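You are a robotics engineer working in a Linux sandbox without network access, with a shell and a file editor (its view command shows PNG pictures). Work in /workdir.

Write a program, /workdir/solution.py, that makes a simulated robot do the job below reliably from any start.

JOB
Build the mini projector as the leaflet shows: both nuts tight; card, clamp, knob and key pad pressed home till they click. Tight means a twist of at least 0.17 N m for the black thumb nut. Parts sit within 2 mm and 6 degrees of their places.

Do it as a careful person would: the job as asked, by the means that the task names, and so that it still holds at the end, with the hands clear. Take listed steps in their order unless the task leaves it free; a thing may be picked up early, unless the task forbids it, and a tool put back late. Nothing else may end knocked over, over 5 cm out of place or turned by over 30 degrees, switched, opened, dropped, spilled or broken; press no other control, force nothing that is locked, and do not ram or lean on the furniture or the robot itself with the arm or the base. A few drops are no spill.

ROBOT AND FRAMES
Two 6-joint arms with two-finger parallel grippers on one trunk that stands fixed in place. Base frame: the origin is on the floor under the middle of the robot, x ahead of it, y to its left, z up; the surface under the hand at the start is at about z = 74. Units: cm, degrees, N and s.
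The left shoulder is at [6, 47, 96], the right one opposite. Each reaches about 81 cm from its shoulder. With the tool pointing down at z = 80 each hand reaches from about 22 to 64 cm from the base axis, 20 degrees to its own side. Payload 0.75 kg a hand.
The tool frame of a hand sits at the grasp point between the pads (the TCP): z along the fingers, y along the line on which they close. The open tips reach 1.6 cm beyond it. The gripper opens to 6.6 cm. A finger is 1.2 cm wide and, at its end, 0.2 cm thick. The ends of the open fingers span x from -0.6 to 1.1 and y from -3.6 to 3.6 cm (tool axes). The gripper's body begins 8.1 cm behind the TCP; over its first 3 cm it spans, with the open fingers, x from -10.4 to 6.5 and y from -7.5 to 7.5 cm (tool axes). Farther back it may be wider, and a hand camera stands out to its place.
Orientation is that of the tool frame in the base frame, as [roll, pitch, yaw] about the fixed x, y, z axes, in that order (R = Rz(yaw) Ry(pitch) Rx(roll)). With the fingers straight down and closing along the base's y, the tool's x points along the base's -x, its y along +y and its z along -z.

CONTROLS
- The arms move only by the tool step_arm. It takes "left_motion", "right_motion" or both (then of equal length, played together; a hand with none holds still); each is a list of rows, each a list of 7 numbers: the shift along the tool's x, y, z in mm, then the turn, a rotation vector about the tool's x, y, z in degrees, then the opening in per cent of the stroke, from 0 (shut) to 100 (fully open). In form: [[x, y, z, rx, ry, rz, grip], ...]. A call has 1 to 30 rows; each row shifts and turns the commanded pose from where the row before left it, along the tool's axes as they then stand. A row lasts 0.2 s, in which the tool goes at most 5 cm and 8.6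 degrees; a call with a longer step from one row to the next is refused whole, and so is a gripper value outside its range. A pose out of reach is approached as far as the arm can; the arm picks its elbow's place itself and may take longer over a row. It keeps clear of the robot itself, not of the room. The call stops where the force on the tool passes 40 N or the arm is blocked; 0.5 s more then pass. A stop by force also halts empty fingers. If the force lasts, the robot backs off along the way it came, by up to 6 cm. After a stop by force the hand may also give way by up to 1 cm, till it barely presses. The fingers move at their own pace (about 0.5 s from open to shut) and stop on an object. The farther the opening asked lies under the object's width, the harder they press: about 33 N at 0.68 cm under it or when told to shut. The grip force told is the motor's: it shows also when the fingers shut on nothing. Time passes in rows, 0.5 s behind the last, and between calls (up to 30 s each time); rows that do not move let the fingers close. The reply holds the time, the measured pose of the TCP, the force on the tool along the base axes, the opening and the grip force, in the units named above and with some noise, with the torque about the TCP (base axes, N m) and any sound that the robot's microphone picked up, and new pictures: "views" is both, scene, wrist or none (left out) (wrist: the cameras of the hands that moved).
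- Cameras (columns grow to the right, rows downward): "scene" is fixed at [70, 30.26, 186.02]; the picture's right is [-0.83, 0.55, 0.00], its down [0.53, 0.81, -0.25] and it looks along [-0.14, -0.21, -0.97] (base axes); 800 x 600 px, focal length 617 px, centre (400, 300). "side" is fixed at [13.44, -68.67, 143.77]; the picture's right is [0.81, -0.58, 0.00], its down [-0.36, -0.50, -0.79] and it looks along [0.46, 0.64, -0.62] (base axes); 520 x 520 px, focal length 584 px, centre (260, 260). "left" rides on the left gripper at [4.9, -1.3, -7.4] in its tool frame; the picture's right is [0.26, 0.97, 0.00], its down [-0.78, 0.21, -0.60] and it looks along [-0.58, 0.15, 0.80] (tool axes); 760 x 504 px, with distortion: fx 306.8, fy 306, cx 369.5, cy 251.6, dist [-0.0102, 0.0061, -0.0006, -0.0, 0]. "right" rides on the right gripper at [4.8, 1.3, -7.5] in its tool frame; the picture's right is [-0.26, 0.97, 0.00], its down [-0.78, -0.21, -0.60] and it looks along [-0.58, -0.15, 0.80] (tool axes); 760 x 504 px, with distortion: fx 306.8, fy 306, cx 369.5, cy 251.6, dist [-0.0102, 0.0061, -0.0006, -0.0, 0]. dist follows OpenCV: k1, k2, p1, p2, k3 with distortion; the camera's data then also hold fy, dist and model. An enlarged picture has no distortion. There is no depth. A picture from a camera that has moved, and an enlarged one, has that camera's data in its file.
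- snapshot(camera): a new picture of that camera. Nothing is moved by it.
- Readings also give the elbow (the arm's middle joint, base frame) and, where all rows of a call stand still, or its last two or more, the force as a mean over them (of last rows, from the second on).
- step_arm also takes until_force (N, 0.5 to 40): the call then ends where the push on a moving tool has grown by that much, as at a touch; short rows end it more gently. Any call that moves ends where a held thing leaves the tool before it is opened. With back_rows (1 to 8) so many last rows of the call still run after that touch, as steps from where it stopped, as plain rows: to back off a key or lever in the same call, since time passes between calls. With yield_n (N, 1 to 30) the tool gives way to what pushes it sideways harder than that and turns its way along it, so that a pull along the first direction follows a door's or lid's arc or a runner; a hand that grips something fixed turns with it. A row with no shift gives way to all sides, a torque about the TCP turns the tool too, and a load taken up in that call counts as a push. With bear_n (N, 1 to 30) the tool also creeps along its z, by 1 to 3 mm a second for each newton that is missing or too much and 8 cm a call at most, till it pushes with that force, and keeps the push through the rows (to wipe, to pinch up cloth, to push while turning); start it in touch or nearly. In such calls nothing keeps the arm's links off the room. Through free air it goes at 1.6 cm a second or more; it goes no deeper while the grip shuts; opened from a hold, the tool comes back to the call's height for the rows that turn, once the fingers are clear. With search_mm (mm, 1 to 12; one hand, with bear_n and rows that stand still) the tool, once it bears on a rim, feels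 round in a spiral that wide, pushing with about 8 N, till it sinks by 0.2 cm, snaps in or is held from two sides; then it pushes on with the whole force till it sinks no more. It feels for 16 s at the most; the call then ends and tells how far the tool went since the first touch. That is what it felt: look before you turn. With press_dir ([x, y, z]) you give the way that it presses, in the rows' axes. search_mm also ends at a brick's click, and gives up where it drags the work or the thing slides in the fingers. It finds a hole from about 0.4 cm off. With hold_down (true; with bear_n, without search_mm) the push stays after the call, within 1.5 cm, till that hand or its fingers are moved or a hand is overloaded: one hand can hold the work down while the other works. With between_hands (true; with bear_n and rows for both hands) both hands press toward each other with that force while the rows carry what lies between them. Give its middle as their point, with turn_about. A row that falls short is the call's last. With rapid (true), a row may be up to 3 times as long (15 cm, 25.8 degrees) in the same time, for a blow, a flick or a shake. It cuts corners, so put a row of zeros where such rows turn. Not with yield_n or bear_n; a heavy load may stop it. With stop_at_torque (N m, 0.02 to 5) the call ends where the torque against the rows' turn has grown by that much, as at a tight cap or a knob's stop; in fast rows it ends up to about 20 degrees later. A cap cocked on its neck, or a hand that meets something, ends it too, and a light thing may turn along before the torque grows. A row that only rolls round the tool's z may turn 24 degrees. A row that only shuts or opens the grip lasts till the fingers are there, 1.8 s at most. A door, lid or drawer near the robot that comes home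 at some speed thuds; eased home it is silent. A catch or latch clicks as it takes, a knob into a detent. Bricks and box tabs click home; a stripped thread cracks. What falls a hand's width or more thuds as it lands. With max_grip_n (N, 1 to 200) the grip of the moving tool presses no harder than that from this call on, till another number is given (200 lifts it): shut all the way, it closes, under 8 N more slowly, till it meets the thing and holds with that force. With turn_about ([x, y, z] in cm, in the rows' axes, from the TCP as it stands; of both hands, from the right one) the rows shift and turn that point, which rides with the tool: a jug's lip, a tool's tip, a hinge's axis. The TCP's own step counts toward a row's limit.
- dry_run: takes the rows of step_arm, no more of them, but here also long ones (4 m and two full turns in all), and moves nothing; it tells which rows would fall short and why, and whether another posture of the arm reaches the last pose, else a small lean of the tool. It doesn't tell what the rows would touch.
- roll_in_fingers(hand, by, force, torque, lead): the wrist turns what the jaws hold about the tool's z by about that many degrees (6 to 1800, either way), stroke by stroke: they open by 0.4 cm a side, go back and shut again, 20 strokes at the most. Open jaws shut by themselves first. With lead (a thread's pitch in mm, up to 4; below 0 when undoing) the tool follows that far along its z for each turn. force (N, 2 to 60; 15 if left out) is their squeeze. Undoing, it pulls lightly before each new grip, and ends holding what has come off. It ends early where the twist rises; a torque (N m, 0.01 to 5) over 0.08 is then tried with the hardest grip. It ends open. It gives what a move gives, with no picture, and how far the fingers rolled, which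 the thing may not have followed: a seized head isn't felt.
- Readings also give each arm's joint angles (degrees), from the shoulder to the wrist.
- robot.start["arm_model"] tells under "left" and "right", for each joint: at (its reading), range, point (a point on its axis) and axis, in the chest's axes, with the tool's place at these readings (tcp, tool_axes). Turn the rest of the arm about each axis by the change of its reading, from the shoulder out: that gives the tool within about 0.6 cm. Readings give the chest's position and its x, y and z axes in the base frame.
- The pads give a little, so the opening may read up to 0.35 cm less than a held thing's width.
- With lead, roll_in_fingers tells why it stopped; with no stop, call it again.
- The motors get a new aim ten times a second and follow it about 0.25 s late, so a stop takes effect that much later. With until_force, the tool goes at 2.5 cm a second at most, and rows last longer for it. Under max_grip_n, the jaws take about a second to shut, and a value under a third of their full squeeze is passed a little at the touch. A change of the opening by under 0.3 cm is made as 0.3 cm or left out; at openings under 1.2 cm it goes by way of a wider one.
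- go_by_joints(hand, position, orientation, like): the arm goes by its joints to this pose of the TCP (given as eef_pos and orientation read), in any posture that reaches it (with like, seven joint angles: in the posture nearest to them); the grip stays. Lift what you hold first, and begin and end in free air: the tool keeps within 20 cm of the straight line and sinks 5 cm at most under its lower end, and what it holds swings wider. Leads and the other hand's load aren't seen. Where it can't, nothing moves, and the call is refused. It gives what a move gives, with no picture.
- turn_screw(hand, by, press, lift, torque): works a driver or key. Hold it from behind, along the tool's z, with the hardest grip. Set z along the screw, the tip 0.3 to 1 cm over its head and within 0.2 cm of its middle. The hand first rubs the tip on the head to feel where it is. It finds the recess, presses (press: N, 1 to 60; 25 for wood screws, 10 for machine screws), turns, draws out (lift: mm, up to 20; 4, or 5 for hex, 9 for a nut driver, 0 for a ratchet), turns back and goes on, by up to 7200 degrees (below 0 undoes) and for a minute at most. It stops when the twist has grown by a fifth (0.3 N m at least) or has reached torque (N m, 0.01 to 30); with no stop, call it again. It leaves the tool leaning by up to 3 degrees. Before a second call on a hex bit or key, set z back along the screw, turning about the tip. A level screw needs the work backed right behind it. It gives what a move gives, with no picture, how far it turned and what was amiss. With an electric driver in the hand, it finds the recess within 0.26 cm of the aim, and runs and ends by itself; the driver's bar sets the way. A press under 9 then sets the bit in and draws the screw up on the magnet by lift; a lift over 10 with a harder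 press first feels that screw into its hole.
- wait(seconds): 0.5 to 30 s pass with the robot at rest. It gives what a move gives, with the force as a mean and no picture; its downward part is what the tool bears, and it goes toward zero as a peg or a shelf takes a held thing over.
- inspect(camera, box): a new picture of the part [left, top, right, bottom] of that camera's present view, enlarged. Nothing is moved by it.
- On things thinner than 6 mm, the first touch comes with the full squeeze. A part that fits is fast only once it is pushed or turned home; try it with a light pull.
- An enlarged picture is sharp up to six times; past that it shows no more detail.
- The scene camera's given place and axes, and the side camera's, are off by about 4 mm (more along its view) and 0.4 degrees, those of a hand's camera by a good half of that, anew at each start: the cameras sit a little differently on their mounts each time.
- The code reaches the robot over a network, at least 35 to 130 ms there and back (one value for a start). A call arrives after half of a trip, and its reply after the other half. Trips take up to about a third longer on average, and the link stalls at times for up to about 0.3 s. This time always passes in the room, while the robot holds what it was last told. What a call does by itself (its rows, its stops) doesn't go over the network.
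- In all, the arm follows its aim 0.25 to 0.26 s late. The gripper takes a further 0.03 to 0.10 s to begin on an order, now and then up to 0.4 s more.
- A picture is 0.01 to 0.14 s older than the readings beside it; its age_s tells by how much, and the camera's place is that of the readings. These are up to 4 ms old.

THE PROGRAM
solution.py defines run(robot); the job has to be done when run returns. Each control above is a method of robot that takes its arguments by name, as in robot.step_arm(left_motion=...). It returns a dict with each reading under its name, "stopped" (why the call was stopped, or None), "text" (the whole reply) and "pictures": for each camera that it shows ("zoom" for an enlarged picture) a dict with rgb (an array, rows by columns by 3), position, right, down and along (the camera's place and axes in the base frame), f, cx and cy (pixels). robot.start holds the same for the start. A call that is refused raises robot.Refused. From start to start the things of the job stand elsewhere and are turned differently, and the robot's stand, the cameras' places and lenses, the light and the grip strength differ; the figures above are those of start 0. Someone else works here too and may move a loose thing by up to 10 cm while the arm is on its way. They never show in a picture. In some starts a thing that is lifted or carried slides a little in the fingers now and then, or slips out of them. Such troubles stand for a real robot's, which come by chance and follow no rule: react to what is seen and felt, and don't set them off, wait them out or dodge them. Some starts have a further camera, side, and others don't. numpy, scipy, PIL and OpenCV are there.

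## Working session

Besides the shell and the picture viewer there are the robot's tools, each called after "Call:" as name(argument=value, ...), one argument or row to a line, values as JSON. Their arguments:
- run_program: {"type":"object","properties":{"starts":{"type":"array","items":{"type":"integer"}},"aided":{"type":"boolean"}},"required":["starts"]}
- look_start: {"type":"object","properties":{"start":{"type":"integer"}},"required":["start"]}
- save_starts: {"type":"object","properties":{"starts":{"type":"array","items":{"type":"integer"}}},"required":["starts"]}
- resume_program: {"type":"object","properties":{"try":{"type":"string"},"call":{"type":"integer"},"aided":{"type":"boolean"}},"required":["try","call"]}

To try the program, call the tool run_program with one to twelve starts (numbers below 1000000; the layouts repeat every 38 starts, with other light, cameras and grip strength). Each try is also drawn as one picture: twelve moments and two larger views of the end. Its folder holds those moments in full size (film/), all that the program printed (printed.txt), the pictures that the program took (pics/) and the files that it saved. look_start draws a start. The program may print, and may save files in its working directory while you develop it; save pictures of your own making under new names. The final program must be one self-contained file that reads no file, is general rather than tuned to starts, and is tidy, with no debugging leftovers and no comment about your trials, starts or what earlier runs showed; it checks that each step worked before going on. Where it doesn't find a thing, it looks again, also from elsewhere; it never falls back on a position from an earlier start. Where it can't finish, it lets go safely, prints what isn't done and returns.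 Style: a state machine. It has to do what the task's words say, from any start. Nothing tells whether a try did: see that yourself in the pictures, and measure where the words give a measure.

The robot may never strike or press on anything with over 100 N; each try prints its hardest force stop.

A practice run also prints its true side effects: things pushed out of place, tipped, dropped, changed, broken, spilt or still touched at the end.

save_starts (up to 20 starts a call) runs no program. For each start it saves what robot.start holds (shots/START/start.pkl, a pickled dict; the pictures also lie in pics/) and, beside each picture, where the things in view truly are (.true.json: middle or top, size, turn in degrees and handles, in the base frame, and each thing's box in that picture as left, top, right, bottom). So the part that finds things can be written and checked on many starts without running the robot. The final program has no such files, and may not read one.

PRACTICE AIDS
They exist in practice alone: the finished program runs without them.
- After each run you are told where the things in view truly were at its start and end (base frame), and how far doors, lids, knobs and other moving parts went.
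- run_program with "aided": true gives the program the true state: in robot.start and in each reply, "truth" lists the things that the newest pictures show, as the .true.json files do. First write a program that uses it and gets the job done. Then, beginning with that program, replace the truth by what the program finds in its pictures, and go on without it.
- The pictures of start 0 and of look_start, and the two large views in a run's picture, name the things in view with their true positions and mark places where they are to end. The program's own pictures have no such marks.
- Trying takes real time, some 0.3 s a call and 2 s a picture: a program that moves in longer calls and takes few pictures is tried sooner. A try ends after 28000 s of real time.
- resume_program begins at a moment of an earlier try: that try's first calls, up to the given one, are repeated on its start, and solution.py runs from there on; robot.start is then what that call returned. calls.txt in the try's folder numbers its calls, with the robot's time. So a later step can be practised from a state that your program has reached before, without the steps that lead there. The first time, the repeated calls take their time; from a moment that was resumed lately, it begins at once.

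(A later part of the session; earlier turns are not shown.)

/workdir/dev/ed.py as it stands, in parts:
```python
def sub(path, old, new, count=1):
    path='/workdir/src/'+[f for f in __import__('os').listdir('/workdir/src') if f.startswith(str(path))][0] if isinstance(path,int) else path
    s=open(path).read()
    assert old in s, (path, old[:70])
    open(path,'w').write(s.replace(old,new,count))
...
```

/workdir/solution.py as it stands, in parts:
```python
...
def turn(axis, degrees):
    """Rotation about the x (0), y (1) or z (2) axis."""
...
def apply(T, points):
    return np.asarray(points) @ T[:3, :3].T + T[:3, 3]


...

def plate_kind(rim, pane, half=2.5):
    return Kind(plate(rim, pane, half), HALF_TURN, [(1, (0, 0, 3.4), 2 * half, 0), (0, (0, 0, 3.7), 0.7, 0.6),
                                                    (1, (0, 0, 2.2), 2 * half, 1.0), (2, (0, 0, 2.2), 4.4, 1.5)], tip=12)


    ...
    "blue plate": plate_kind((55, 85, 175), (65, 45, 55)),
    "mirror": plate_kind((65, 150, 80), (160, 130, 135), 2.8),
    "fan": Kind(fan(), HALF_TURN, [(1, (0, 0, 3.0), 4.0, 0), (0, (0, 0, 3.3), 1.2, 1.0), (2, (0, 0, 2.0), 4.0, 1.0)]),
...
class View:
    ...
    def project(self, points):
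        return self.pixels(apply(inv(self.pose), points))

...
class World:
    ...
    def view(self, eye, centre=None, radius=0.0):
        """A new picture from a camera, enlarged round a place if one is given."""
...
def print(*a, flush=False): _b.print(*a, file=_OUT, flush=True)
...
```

```bash
cd /workdir/dev; grep -n "TEXT\|RELEASE" ../runs/068_start319/log.txt | sed -n 1,40p; sed -n 398,412p ../runs/068_start319/calls.txt | cut -c1-220; sed -n 330,456p ../runs/068_start355/log.txt | cut -c1-150 | grep -v "^   see"
```

```text
61:RELEASE t=111 cpu=34 c55
79:RELEASE t=155 cpu=36 c76
103:RELEASE t=191 cpu=38 c97
133:RELEASE t=235 cpu=41 c122
153:   TEXT c137 stopped in row 9 (left hand): the held thing left the tool; the commanded pose is now the measured one
183:RELEASE t=335 cpu=64 c167
211:   TEXT c190 heard: snap
214:RELEASE t=378 cpu=66 c190
240:RELEASE t=428 cpu=69 c214
270:RELEASE t=482 cpu=73 c242
302:RELEASE t=530 cpu=77 c268
334:RELEASE t=578 cpu=81 c294
365:RELEASE t=611 cpu=85 c318
398:RELEASE t=662 cpu=88 c345
430:RELEASE t=725 cpu=96 c374
462:RELEASE t=774 cpu=100 c400
496:RELEASE t=849 cpu=112 c432
528:RELEASE t=891 cpu=119 c459
551:RELEASE t=926 cpu=122 c480
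578:   TEXT c502 heard: snap
581:RELEASE t=957 cpu=123 c502
598:   TEXT c516 heard: thud | stopped in row 3 (right hand): the held thing left the tool; the commanded pose is now the measured one
633:RELEASE t=1046 cpu=142 c551
666:RELEASE t=1108 cpu=148 c584
691:   TEXT c649 stopped in row 25 (left hand): the torque grew by the amount asked; the commanded pose is now the measured one
719:RELEASE t=1259 cpu=151 c673
736:   TEXT c721 stopped in row 27 (right hand): the torque grew by the amount asked; the commanded pose is now the measured one
769:   TEXT c748 heard: snap
772:RELEASE t=1383 cpu=154 c748
800:   TEXT c774 heard: snap
802:RELEASE t=1418 cpu=155 c774
398 770.7 s step_arm
399 774.5 s step_arm
400 774.6 s inspect
401 775.6 s step_arm
402 776.9 s step_arm
403 778.8 s step_arm
404 778.9 s inspect
405 782.3 s step_arm
406 782.4 s inspect
407 790.2 s step_arm
408 790.3 s inspect
409 796.3 s step_arm
410 796.5 s inspect
411 807.5 s step_arm
412 809.7 s step_arm
   servo [-0.4 -0.1 -0.1] [0.5 -0.5 1.0] [0.2 -0.4 0.8]
   DOWN h 1.03 of 1.60 xy[0.2 -0.2] F[0 0 2] 
   servo [-0.0 -0.1 -1.6]
RELEASE t=546 cpu=79 c302
VERIFY t=549 cpu=79 c305
   TRUTH c306 grooved lens plate [64.3 21.8 76.8] -> [38.7 2.1 77.0] tilt 0 yaw -89.0
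   VERIFY #109 white plate snug 0.65 loose 0.64 lead +0.072 [0.5 -1.5 1.3] [-4.6 -2.7 1.2] bare 0.09
   VERIFY #111 white plate snug 0.40 loose 0.54 lead +0.138 [-0.4 -0.9 2.7] [-1.4 -1.2 -0.1] bare 0.00
   VERIFY #113 white plate snug 0.63 loose 0.71 lead +0.105 [0.1 -0.3 3.6] [-2.3 1.3 -0.3] bare 0.05
   VERIFY #115 white plate snug 0.62 loose 0.75 lead +0.099 [-0.5 -0.1 3.3] [-1.7 -1.1 0.3] bare 0.06
verify: the white plate does not sit in its place
RECOVER t=569 cpu=90 c312
CHOOSE t=575 cpu=90 c314
   plan white plate left w5.0 lean2->(40,2)0
APPROACH t=575 cpu=92 c314
GRASP t=583 cpu=92 c317
   servo [-0.6 -1.2 -0.3]
   servo [2.7 -2.4 3.0] [0.9 -1.3 2.4]
   grip 4.90 of 5.00 f=26.9
LIFT t=590 cpu=93 c322
CARRY t=592 cpu=93 c323
INSERT t=600 cpu=93 c326
   servo [-1.7 1.2 -2.2]
   servo [0.0 1.8 -1.0] [0.5 0.7 -0.2] [0.1 -0.1 -3.3]
   DOWN h 1.44 of 1.60 xy[0.1 0.2] F[-2 3 7] RIM
   ROCK0 h 1.44 -> 0.54 xy[1.1 -1.3] F[1 -1 1] 
   ROCK0 h 0.54 -> 0.04 xy[0.8 -0.9] F[1 1 7] 
RELEASE t=614 cpu=94 c334
VERIFY t=618 cpu=94 c337
   VERIFY #126 white plate snug 0.65 loose 0.67 lead +0.000 [-0.3 -0.3 1.0] [-1.2 -0.7 -0.2] bare 0.09
   VERIFY #128 white plate snug 0.40 loose 0.63 lead -0.079 [-7.6 0.6 14.6] [2.2 9.1 -0.5] bare 0.00
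   SEATED white plate [0.4 0.4 0.0]
CHOOSE t=623 cpu=96 c340
   plan white plate left w0.7 lean25->(40,-2)25
APPROACH t=623 cpu=96 c340
GRASP t=632 cpu=96 c344
   servo [0.7 1.8 -0.6]
   servo [1.1 -0.4 1.6] [0.8 -1.8 2.7] [-1.2 -1.4 -0.8]
   grip 0.58 of 0.70 f=33.0
LIFT t=640 cpu=97 c350
CARRY t=643 cpu=97 c351
INSERT t=646 cpu=97 c353
   servo [-2.2 -2.2 -0.7]
   servo [1.0 -1.5 1.3] [0.3 -2.8 2.3] [-0.8 1.9 -1.5]
   servo [-0.0 1.5 -0.9] [-0.2 0.2 -1.1] [-0.9 1.1 -5.1]
   DOWN h 1.62 of 1.60 xy[-1.0 1.5] F[-3 2 7] RIM
   ROCK0 h 1.62 -> 0.73 xy[0.7 -1.1] F[3 -2 1] 
   ROCK0 h 0.73 -> 0.15 xy[0.7 -0.4] F[1 -0 5] 
RELEASE t=664 cpu=98 c365
VERIFY t=668 cpu=98 c368
   TRUTH c369 grooved lens plate [38.6 2.2 77.0] -> [38.6 -2.0 77.0] tilt 0 yaw -89.0
   VERIFY #141 white plate snug 0.65 loose 0.70 lead +0.089 [2.2 -1.0 3.8] [-2.6 -9.9 0.4] bare 0.01
   VERIFY #143 white plate snug 0.65 loose 0.70 lead +0.048 [-1.4 0.3 2.4] [-0.1 -0.1 -0.0] bare 0.06
   VERIFY #145 white plate snug 0.63 loose 0.70 lead +0.035 [-0.2 -0.8 1.9] [-3.6 -0.5 0.2] bare 0.08
   SEATED white plate [0.4 -0.3 0.0]
CHOOSE t=684 cpu=103 c374
   plan blue plate left w5.0 lean12->(40,-1)12
APPROACH t=684 cpu=104 c374
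GRASP t=692 cpu=104 c377
   servo [-0.3 1.3 1.7]
   servo [-0.3 1.2 -1.0] [-0.7 -1.1 -0.7]
   grip 4.86 of 5.00 f=32.3
LIFT t=699 cpu=104 c382
CARRY t=701 cpu=104 c383
INSERT t=705 cpu=105 c385
   servo [-0.3 -1.3 -0.9]
   servo [2.7 -2.0 3.1] [1.6 -2.4 3.4] [-1.8 3.0 -3.0]
   servo [0.9 1.0 1.0] [-0.3 0.3 0.3] [0.5 -0.1 -1.4]
   DOWN h 1.25 of 1.60 xy[0.2 0.3] F[0 0 1] 
   ROCK0 h 1.25 -> 0.50 xy[1.9 -1.5] F[3 -3 2] 
   ROCK0 h 0.50 -> 0.02 xy[1.7 -1.2] F[1 1 5] 
RELEASE t=723 cpu=106 c397
VERIFY t=727 cpu=106 c400
   TRUTH c401 blue picture panel [61.4 37.6 76.8] -> [38.4 -0.4 77.0] tilt 0 yaw -90.0
   VERIFY #158 blue plate snug 0.51 loose 0.58 lead +0.075 [-0.1 -2.1 0.8] [-5.8 -1.8 0.3] bare 0.06
   VERIFY #160 blue plate snug 0.42 loose 0.37 lead +0.037 [-0.2 -0.7 1.1] [-3.1 -1.5 -1.2] bare 0.02
   VERIFY #162 blue plate snug 0.49 loose 0.62 lead +0.059 [-0.4 -2.1 1.0] [-6.3 -0.3 -0.3] bare 0.11
   VERIFY #164 blue plate snug 0.38 loose 0.55 lead +0.082 [0.6 -1.8 1.5] [-5.0 -3.4 0.5] bare 0.12
verify: the blue plate does not sit in its place
RECOVER t=745 cpu=116 c407
```

```bash
cd /workdir/dev; python - <<'E'
from ed import *
sub(30,'''def plate_kind(rim, pane, half=2.5):''','''def plate_kind(rim, pane, half=2.5, leeway=0.07):''')
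sub(30,'''(2, (0, 0, 2.2), 4.4, 1.5)], tip=12)''','''(2, (0, 0, 2.2), 4.4, 1.5)], tip=12, leeway=leeway)''')
sub(30,'''plate_kind((65, 150, 80), (160, 130, 135), 2.8),''','''plate_kind((65, 150, 80), (160, 130, 135), 2.8, leeway=0.045),''')
E
cd ..; ./build.sh; wc solution.py; cat build.sh; grep -n "note\|DEV_\|open(\|pickle\|truth" solution.py | head; python -m pyflakes solution.py 2>&1 | head; awk '{ if (length($0)>m) m=length($0) } END {print m}' solution.py; awk 'length($0)>150' solution.py | wc -l; sed -n 296,436p src/80_job.py
```

```text
2956 solution.py
  2956  18951 155225 solution.py
#!/bin/bash
# build.sh            -> final solution (note(...) lines stripped)
# build.sh dev [code] -> with dev notes (and an extra line of code): DEV_TROUBLES, DEV_SAVE, DEV_VIEWS, DEV_RESUME, DEV_ONLY, DEV_UNTIL, DEV_HOOK
cd /workdir
if [ "$1" = dev ]; then cat src/[1-9]*.py dev/notes.py dev/hooks.py > solution.py; echo "$2" >> solution.py
else cat src/[1-9]*.py | grep -v '^\s*note(' > solution.py; fi
python -c "import ast;ast.parse(open('solution.py').read())" && wc -l solution.py
python3.13: No module named pyflakes
158
1
    def make_room(self, wanted):
        """The legs that take away a loose part that keeps the hand from the wanted one, if there is one."""
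        for thing, place in self.planner.blockers(wanted):
            self.world.reserved = [(ELBOW_ROOM, shift(*place))]
            legs = self.planner.aside(thing)[1]
            if legs:
                self.thing, self.step = thing, None
                return legs
        return []

    def carry_on(self):
        """The legs for a thing that is already in the hand: on to its goal, or else down on the table."""
        legs = []
        if self.step and self.fumbles < 2:
            legs = self.planner.to_seat(self.thing, self.step, self.host)[1]
        elif self.thing is self.chassis:
            legs = self.planner.to_table(self.chassis, self.bench[None], np.zeros(1))[1]
        if not legs and self.fumbles < 4:
            self.step, legs = None, self.planner.aside(self.thing)[1]
        return legs

    # -- taking

    def approach(self):
        """Goes to where the camera sees the part from close by, and checks that the plan still holds."""
        arm, thing, grip = self.arm, self.thing, self.leg.grip
        arm.grip = min(FULL_OPENING, grip.span + 0.1 + self.leg.spare)
        pose = thing.pose @ grip.pose @ shift(z=-7.5)
        pose = raised(pose, max(0.0, TRAVEL_HEIGHT - apply(pose, HAND_CORNERS)[:, 2].min()))
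        if strain(arm.hand, pose) > 20 or clearance(PALM, pose, self.world.obstacles()) < 0.8:
            pose = raised(thing.pose @ grip.pose, lift_for(thing.shape, thing.pose))
        self.travel(arm, pose)
        before = thing.pose
        view, gone = self.look(thing, WIDE)
        if gone:
            self.lose(gone)
        self.audit()
        distance, angle = gap(before, thing.pose)
        flipped = not thing.parent and self.world.turned_round(view, thing)
        return self.choose if flipped or distance > 2 or angle > 10 else self.grasp

    def grasp(self):
        """Looks once more from just above the part, sinks round it and shuts the fingers."""
        arm, thing, grip = self.arm, self.thing, self.leg.grip
        pose = thing.pose @ grip.pose
        up = way_out(pose)
        clear = ((apply(thing.pose, thing.shape.vertices) - apply(pose, PINCH)) @ up).max()
        gate = raised(pose, clear, up)
        above = raised(gate, max(2 * RUN_IN, min(lift_for(thing.shape, thing.pose) - clear, arm.pose[2, 3] - gate[2, 3])), up)
        arm.line_up(gate, line(arm.pose, above) * (gap(arm.pose, above)[0] > 1.5) + line(above, raised(gate, 2 * RUN_IN, up)), up=up)
        if self.look(thing, NARROW, 0.21)[1] or gap(pose, thing.pose @ grip.pose)[0] > 0.6:
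            raise Trouble("the %s has moved" % thing.name)
        pose = thing.pose @ grip.pose
        arm.creep(raised(pose, clear, up), 0.4, 0.5)
        arm.creep(raised(pose, clear, up), -clear, 0.3, until_force=15)
        for _ in range(3):
            if np.linalg.norm(arm.miss(pose)[:2]) > 0.25 or not -0.12 < arm.miss(pose)[2] < 0.25:
                arm.settle(pose)
        if np.linalg.norm(arm.miss(pose)) > 0.45:
            raise Trouble("the fingers do not get down to the " + thing.name)
        arm.set_grip(grip.width - 0.9, max_grip_n=200)
        note("grip", self)
        if not max(grip.width - 0.45, 0.15) < arm.opening < grip.span + 0.25:
            raise Trouble("the fingers did not close on the " + thing.name)
        turned = np.clip((grip.span - arm.opening - 0.1) / (grip.span - grip.width), 0, 1) if grip.span > grip.width else 1.0
        thing.attach(arm.tool, arm.pose @ squared(inv(arm.pose) @ thing.pose, grip, turned), IN_HAND * (9 if grip.span > grip.width else 1))
        thing.grip, thing.least, self.fumbles = grip, 1.0, 0
        return self.lift

    def lift(self):
        """Lifts the part. Where the chassis is too far out for the shoulder, it is first slid in."""
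        arm, thing = self.arm, self.thing
        excess = arm.shoulder_torque(CHASSIS_WEIGHT) - SHOULDER_LIMIT
        if thing is self.chassis and excess > 0:
            arm.glide(line(arm.pose, drawn_in(arm.hand, raised(arm.pose, 0.3), 1.0 + 5 * excess), 0.6))
        self.rise(arm)
        if self.leg.grip.span > self.leg.grip.width or thing.kind.large:
            self.check_hold(self.world.view(arm.hand, thing.centre, thing.shape.radius + 2))
        return self.carry

    def fingers_full(self):
        return self.arm.opening > max(self.thing.grip.width - 0.55, 0.12)

    def check_hold(self, view, lead=1.18):
        if not self.fingers_full():
            raise Trouble("the %s has left the fingers" % self.thing.name)
        if not self.world.measure(view, self.thing, NARROW + ((0.8, 30),), 0.16, lead):
            raise Trouble("the %s does not show in the fingers" % self.thing.name)

    # -- placing

    def goal(self):
        """The tool pose that would put the held part in its place."""
        goal = self.leg.goal
        if self.seating:
            goal = min((self.host.pose @ self.step.seat @ twin for twin in self.thing.kind.twins), key=lambda T: gap(T, goal)[1])
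        return goal @ inv(self.thing.local)

    def close_view(self):
        return self.world.view(self.arm.hand, self.thing.centre, 12 if self.thing.kind.large else 6.5)

    def sight(self, host_in_view=True, lead=1.18):
        """One picture for both the held part and the place it goes to."""
        view = self.close_view()
        self.check_hold(view, lead)
        if self.seating and host_in_view:
            self.sight_work(view)

    def sight_work(self, view):
        if not self.world.measure(view, self.chassis, NARROW):
            self.world.forget(self.chassis)
            raise Trouble("the %s is not where it was" % self.chassis.name)
        if self.host is not self.chassis:
            self.world.measure(view, self.host, SNUG)

    def shown(self, pose):
        """How many of the chassis's edges the camera would see, from this tool pose, past the hand and its load."""
        arm, world, motion = self.arm, self.world, pose @ inv(self.arm.pose)
        view = View(self.robot.start["pictures"][arm.hand], types.SimpleNamespace(pose=pose @ arm.mount))
        others = [(shape, motion @ T) for shape, T in arm.hand_items() + [(self.thing.shape, self.thing.pose)]]
        others += world.obstacles(self.thing, self.chassis) + [(t.shape, t.pose) for t in world.riders(self.chassis)]
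        return len(Outline(view, self.chassis.shape, self.chassis.pose, others, 400).uv)

    def beside(self, pose):
        """A pose near this one from which a large part in the hand does not hide the chassis."""
        thing, obstacles = self.thing, self.world.obstacles(self.thing)

        def cost(T):
            way = [blend(T, pose, share) for share in (0, 0.3, 0.6)]
            room = min(clearance(shape, B @ local, obstacles, 2) for B in way for shape, local in ((thing.shape, thing.local), (PALM, np.eye(4))))
            return strain(self.arm.hand, T) + gap(T, pose)[0] / 5 + 600 / (10 + self.shown(T)) + 100 * (room < 1.2)

        return min([pose] + [shift(distance * math.cos(bearing), distance * math.sin(bearing), rise) @ pose
                             for bearing in np.arange(0, 360, 30) * DEG for distance in (13, 18) for rise in (1, 6)], key=cost)

    def carry(self):
        """Brings the part over its goal. If it has slid in the fingers, the plan is made anew."""
        arm, thing = self.arm, self.thing
        pose = raised(self.goal(), lift_for(thing.shape, self.leg.goal))
        blinds = self.seating and thing.kind.large
        self.travel(arm, self.beside(pose) if blinds else pose)
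```

```bash
cd /workdir; cat > /tmp/unused.py <<'E'
import ast,re,collections
s=open('solution.py').read(); t=ast.parse(s)
words=collections.Counter(re.findall(r'[A-Za-z_]\w*',re.sub(r'"""[\s\S]*?"""','',s)))
for n in ast.walk(t):
    if isinstance(n,(ast.FunctionDef,ast.ClassDef)) and words[n.name]<2 and not n.name.startswith('__'): print('def',n.name)
    if isinstance(n,ast.Name) and isinstance(n.ctx,ast.Store) and words[n.id]<2: print('name',n.id,n.lineno)
    if isinstance(n,ast.Attribute) and isinstance(n.ctx,ast.Store) and words[n.attr]<2: print('attr',n.attr,n.lineno)
    if isinstance(n,(ast.Import,ast.ImportFrom)):
        for a in n.names:
            if words[(a.asname or a.name).split('.')[0]]<2: print('import',a.name)
for f in ast.walk(t):
    if isinstance(f,ast.FunctionDef):
        st={n.id for n in ast.walk(f) if isinstance(n,ast.Name) and isinstance(n.ctx,ast.Store)}|{a.arg for a in f.args.args}
        ld={n.id for n in ast.walk(f) if isinstance(n,ast.Name) and isinstance(n.ctx,ast.Load)}
        u=st-ld-{'_','self'}
        if u: print('local',f.name,u)
E
python /tmp/unused.py; sed -n 1,30p solution.py; grep -n "#" solution.py | grep -v "^[0-9]*:# ---" | head -40
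```

```text
import collections
import contextlib
import copy
import functools
import itertools
import math
import types

import cv2
import numpy as np
from scipy.spatial import ConvexHull, KDTree
from scipy.spatial.transform import Rotation

TABLE = 74.0
HANDS = ("left", "right")
UP = np.array([0.0, 0.0, 1.0])
DEG = math.pi / 180


# ---------------------------------------------------------------- rigid poses (4 x 4, cm)

def shift(x=0.0, y=0.0, z=0.0):
    T = np.eye(4)
    T[:3, 3] = x, y, z
    return T


def turn(axis, degrees):
    """Rotation about the x (0), y (1) or z (2) axis."""
    c, s = math.cos(degrees * DEG), math.sin(degrees * DEG)
1576:    # -- measuring known things
1662:    # -- finding missing things
1787:    # -- finding parts that have fallen
2282:    # -- moving about
2386:    # -- finding things
2470:    # -- deciding
2544:    # -- taking
2611:    # -- placing
2911:    # -- when something went wrong
```

```bash
cd /workdir; awk 'length($0)>150 {print FILENAME": "FNR": "$0}' src/*.py; grep -n "does not\|if self.troubles" solution.py | wc -l
```

```text
src/46_hunt.py: 65:             u, v = np.clip(view.project(apply(ahead @ turn(2, angle) @ side, shape.samples[edges.index[pick]])) - middle, -pad, pad - 1).round().astype(int).T
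7
```

```bash
cd /workdir; sed -n 52,75p src/46_hunt.py
```

```text
    def facing(point):
        return shift(*point) @ tipping(UP, unit(point - eye))

    ahead = facing(centre)
    for side in aspects(kind) if len(places) else ():
        side = side @ shift(*-shape.centre)
        edges = Outline(view, shape, ahead @ side, [], 2000)
        pick = thin(len(edges.uv), 70)
        flip = np.where(cast(view, [(shape, ahead @ side)], edges.uv[pick] - 1.3 * edges.normal[pick])[0] == 0, 1, -1)[:, None]
        normal = edges.normal[pick] * flip
        paint = paint_of.ravel()[cast(view, [(shape, ahead @ side)], edges.uv[pick] - 1.3 * normal)[1]]
        for angle in range(0, 360, 15) if len(pick) > 10 else ():
            u, v = np.clip(view.project(apply(ahead @ turn(2, angle) @ side, shape.samples[edges.index[pick]])) - middle, -pad, pad - 1).round().astype(int).T
            way = np.round((np.arctan2(normal[:, 1], normal[:, 0]) / DEG + angle) / 360 * HEADINGS).astype(int) % HEADINGS
            offsets = ((way * len(paints) + paint) * maps.shape[2] + v) * maps.shape[3] + u
            scores = edges.weight[pick] @ maps.ravel().take(offsets[:, None] + cells) / edges.weight[pick].sum()
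            found.append(((scores.max() - 0.15) * len(edges.uv) ** 0.4, places[scores.argmax()], turn(2, angle) @ side))
    poses = []
    for _, uv, side in sorted(found, key=lambda entry: -entry[0])[:8 * count]:
        pose = facing(view.on_plane(uv, centre[2])) @ side
        if len(poses) < count and not any(kind.alike(pose @ guise, other, 0.25 * shape.radius) for other in poses for guise in kind.guises):
            poses.append(pose)
    return poses
```

```bash
cd /workdir/dev; python - <<'E'
from ed import *
sub(46,'''            u, v = np.clip(view.project(apply(ahead @ turn(2, angle) @ side, shape.samples[edges.index[pick]])) - middle, -pad, pad - 1).round().astype(int).T
''','''            points = apply(ahead @ turn(2, angle) @ side, shape.samples[edges.index[pick]])
            u, v = np.clip(view.project(points) - middle, -pad, pad - 1).round().astype(int).T
''')
E
cd ..; sed -n 28,52p src/46_hunt.py; ./build.sh; cp solution.py data/solution_069.py; cp -r src data/src_069
```

```text
            maps.append(cv2.GaussianBlur(cv2.dilate((novel * (0.3 + 0.7 * alike)).astype(np.float32), block), (0, 0), 0.7))
    return np.array(maps).reshape(HEADINGS, len(paints), *grid.shape[:2])


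def aspects(kind, count=110):
    """Turns that show a kind from all sides along +z, leaving out those that look like another."""
    k, found = np.arange(count) + 0.5, []
    for tilt, spin in zip(np.arccos(1 - 2 * k / count) / DEG, 137.508 * k):
        side = turn(1, tilt) @ turn(2, spin)
        if not any((side @ twin)[2, :3] @ other[2, :3] > 0.975 for twin in [*kind.twins, *kind.guises] for other in found):
            found.append(side)
    return found


def sightings(view, kind, others, centre, reach, count):
    """The poses, within reach (cm) of a place, whose outlines best match the view's unexplained edges."""
    shape, eye = kind.shape, view.pose[:3, 3]
    view = view.shrunk(min(1.0, np.clip(20 / shape.radius, 5.5, 12) / view.scale_at(centre)))
    paints, paint_of = np.unique(shape.colours, axis=0, return_inverse=True)
    pad, middle = int(1.6 * shape.radius * view.scale_at(centre)), view.project(centre)
    maps = np.pad(novel_edges(view, others, paints), ((0, 0), (0, 0), (pad, pad), (pad, pad)), constant_values=0.15)
    places = pixel_grid((0, 0), view.size)[::2, ::2].reshape(-1, 2).astype(int)
    places = places[np.linalg.norm(places - middle, axis=1) < reach * view.scale_at(centre)]
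    cells, found = (places[:, 1] + pad) * maps.shape[3] + places[:, 0] + pad, []

2957 solution.py
```

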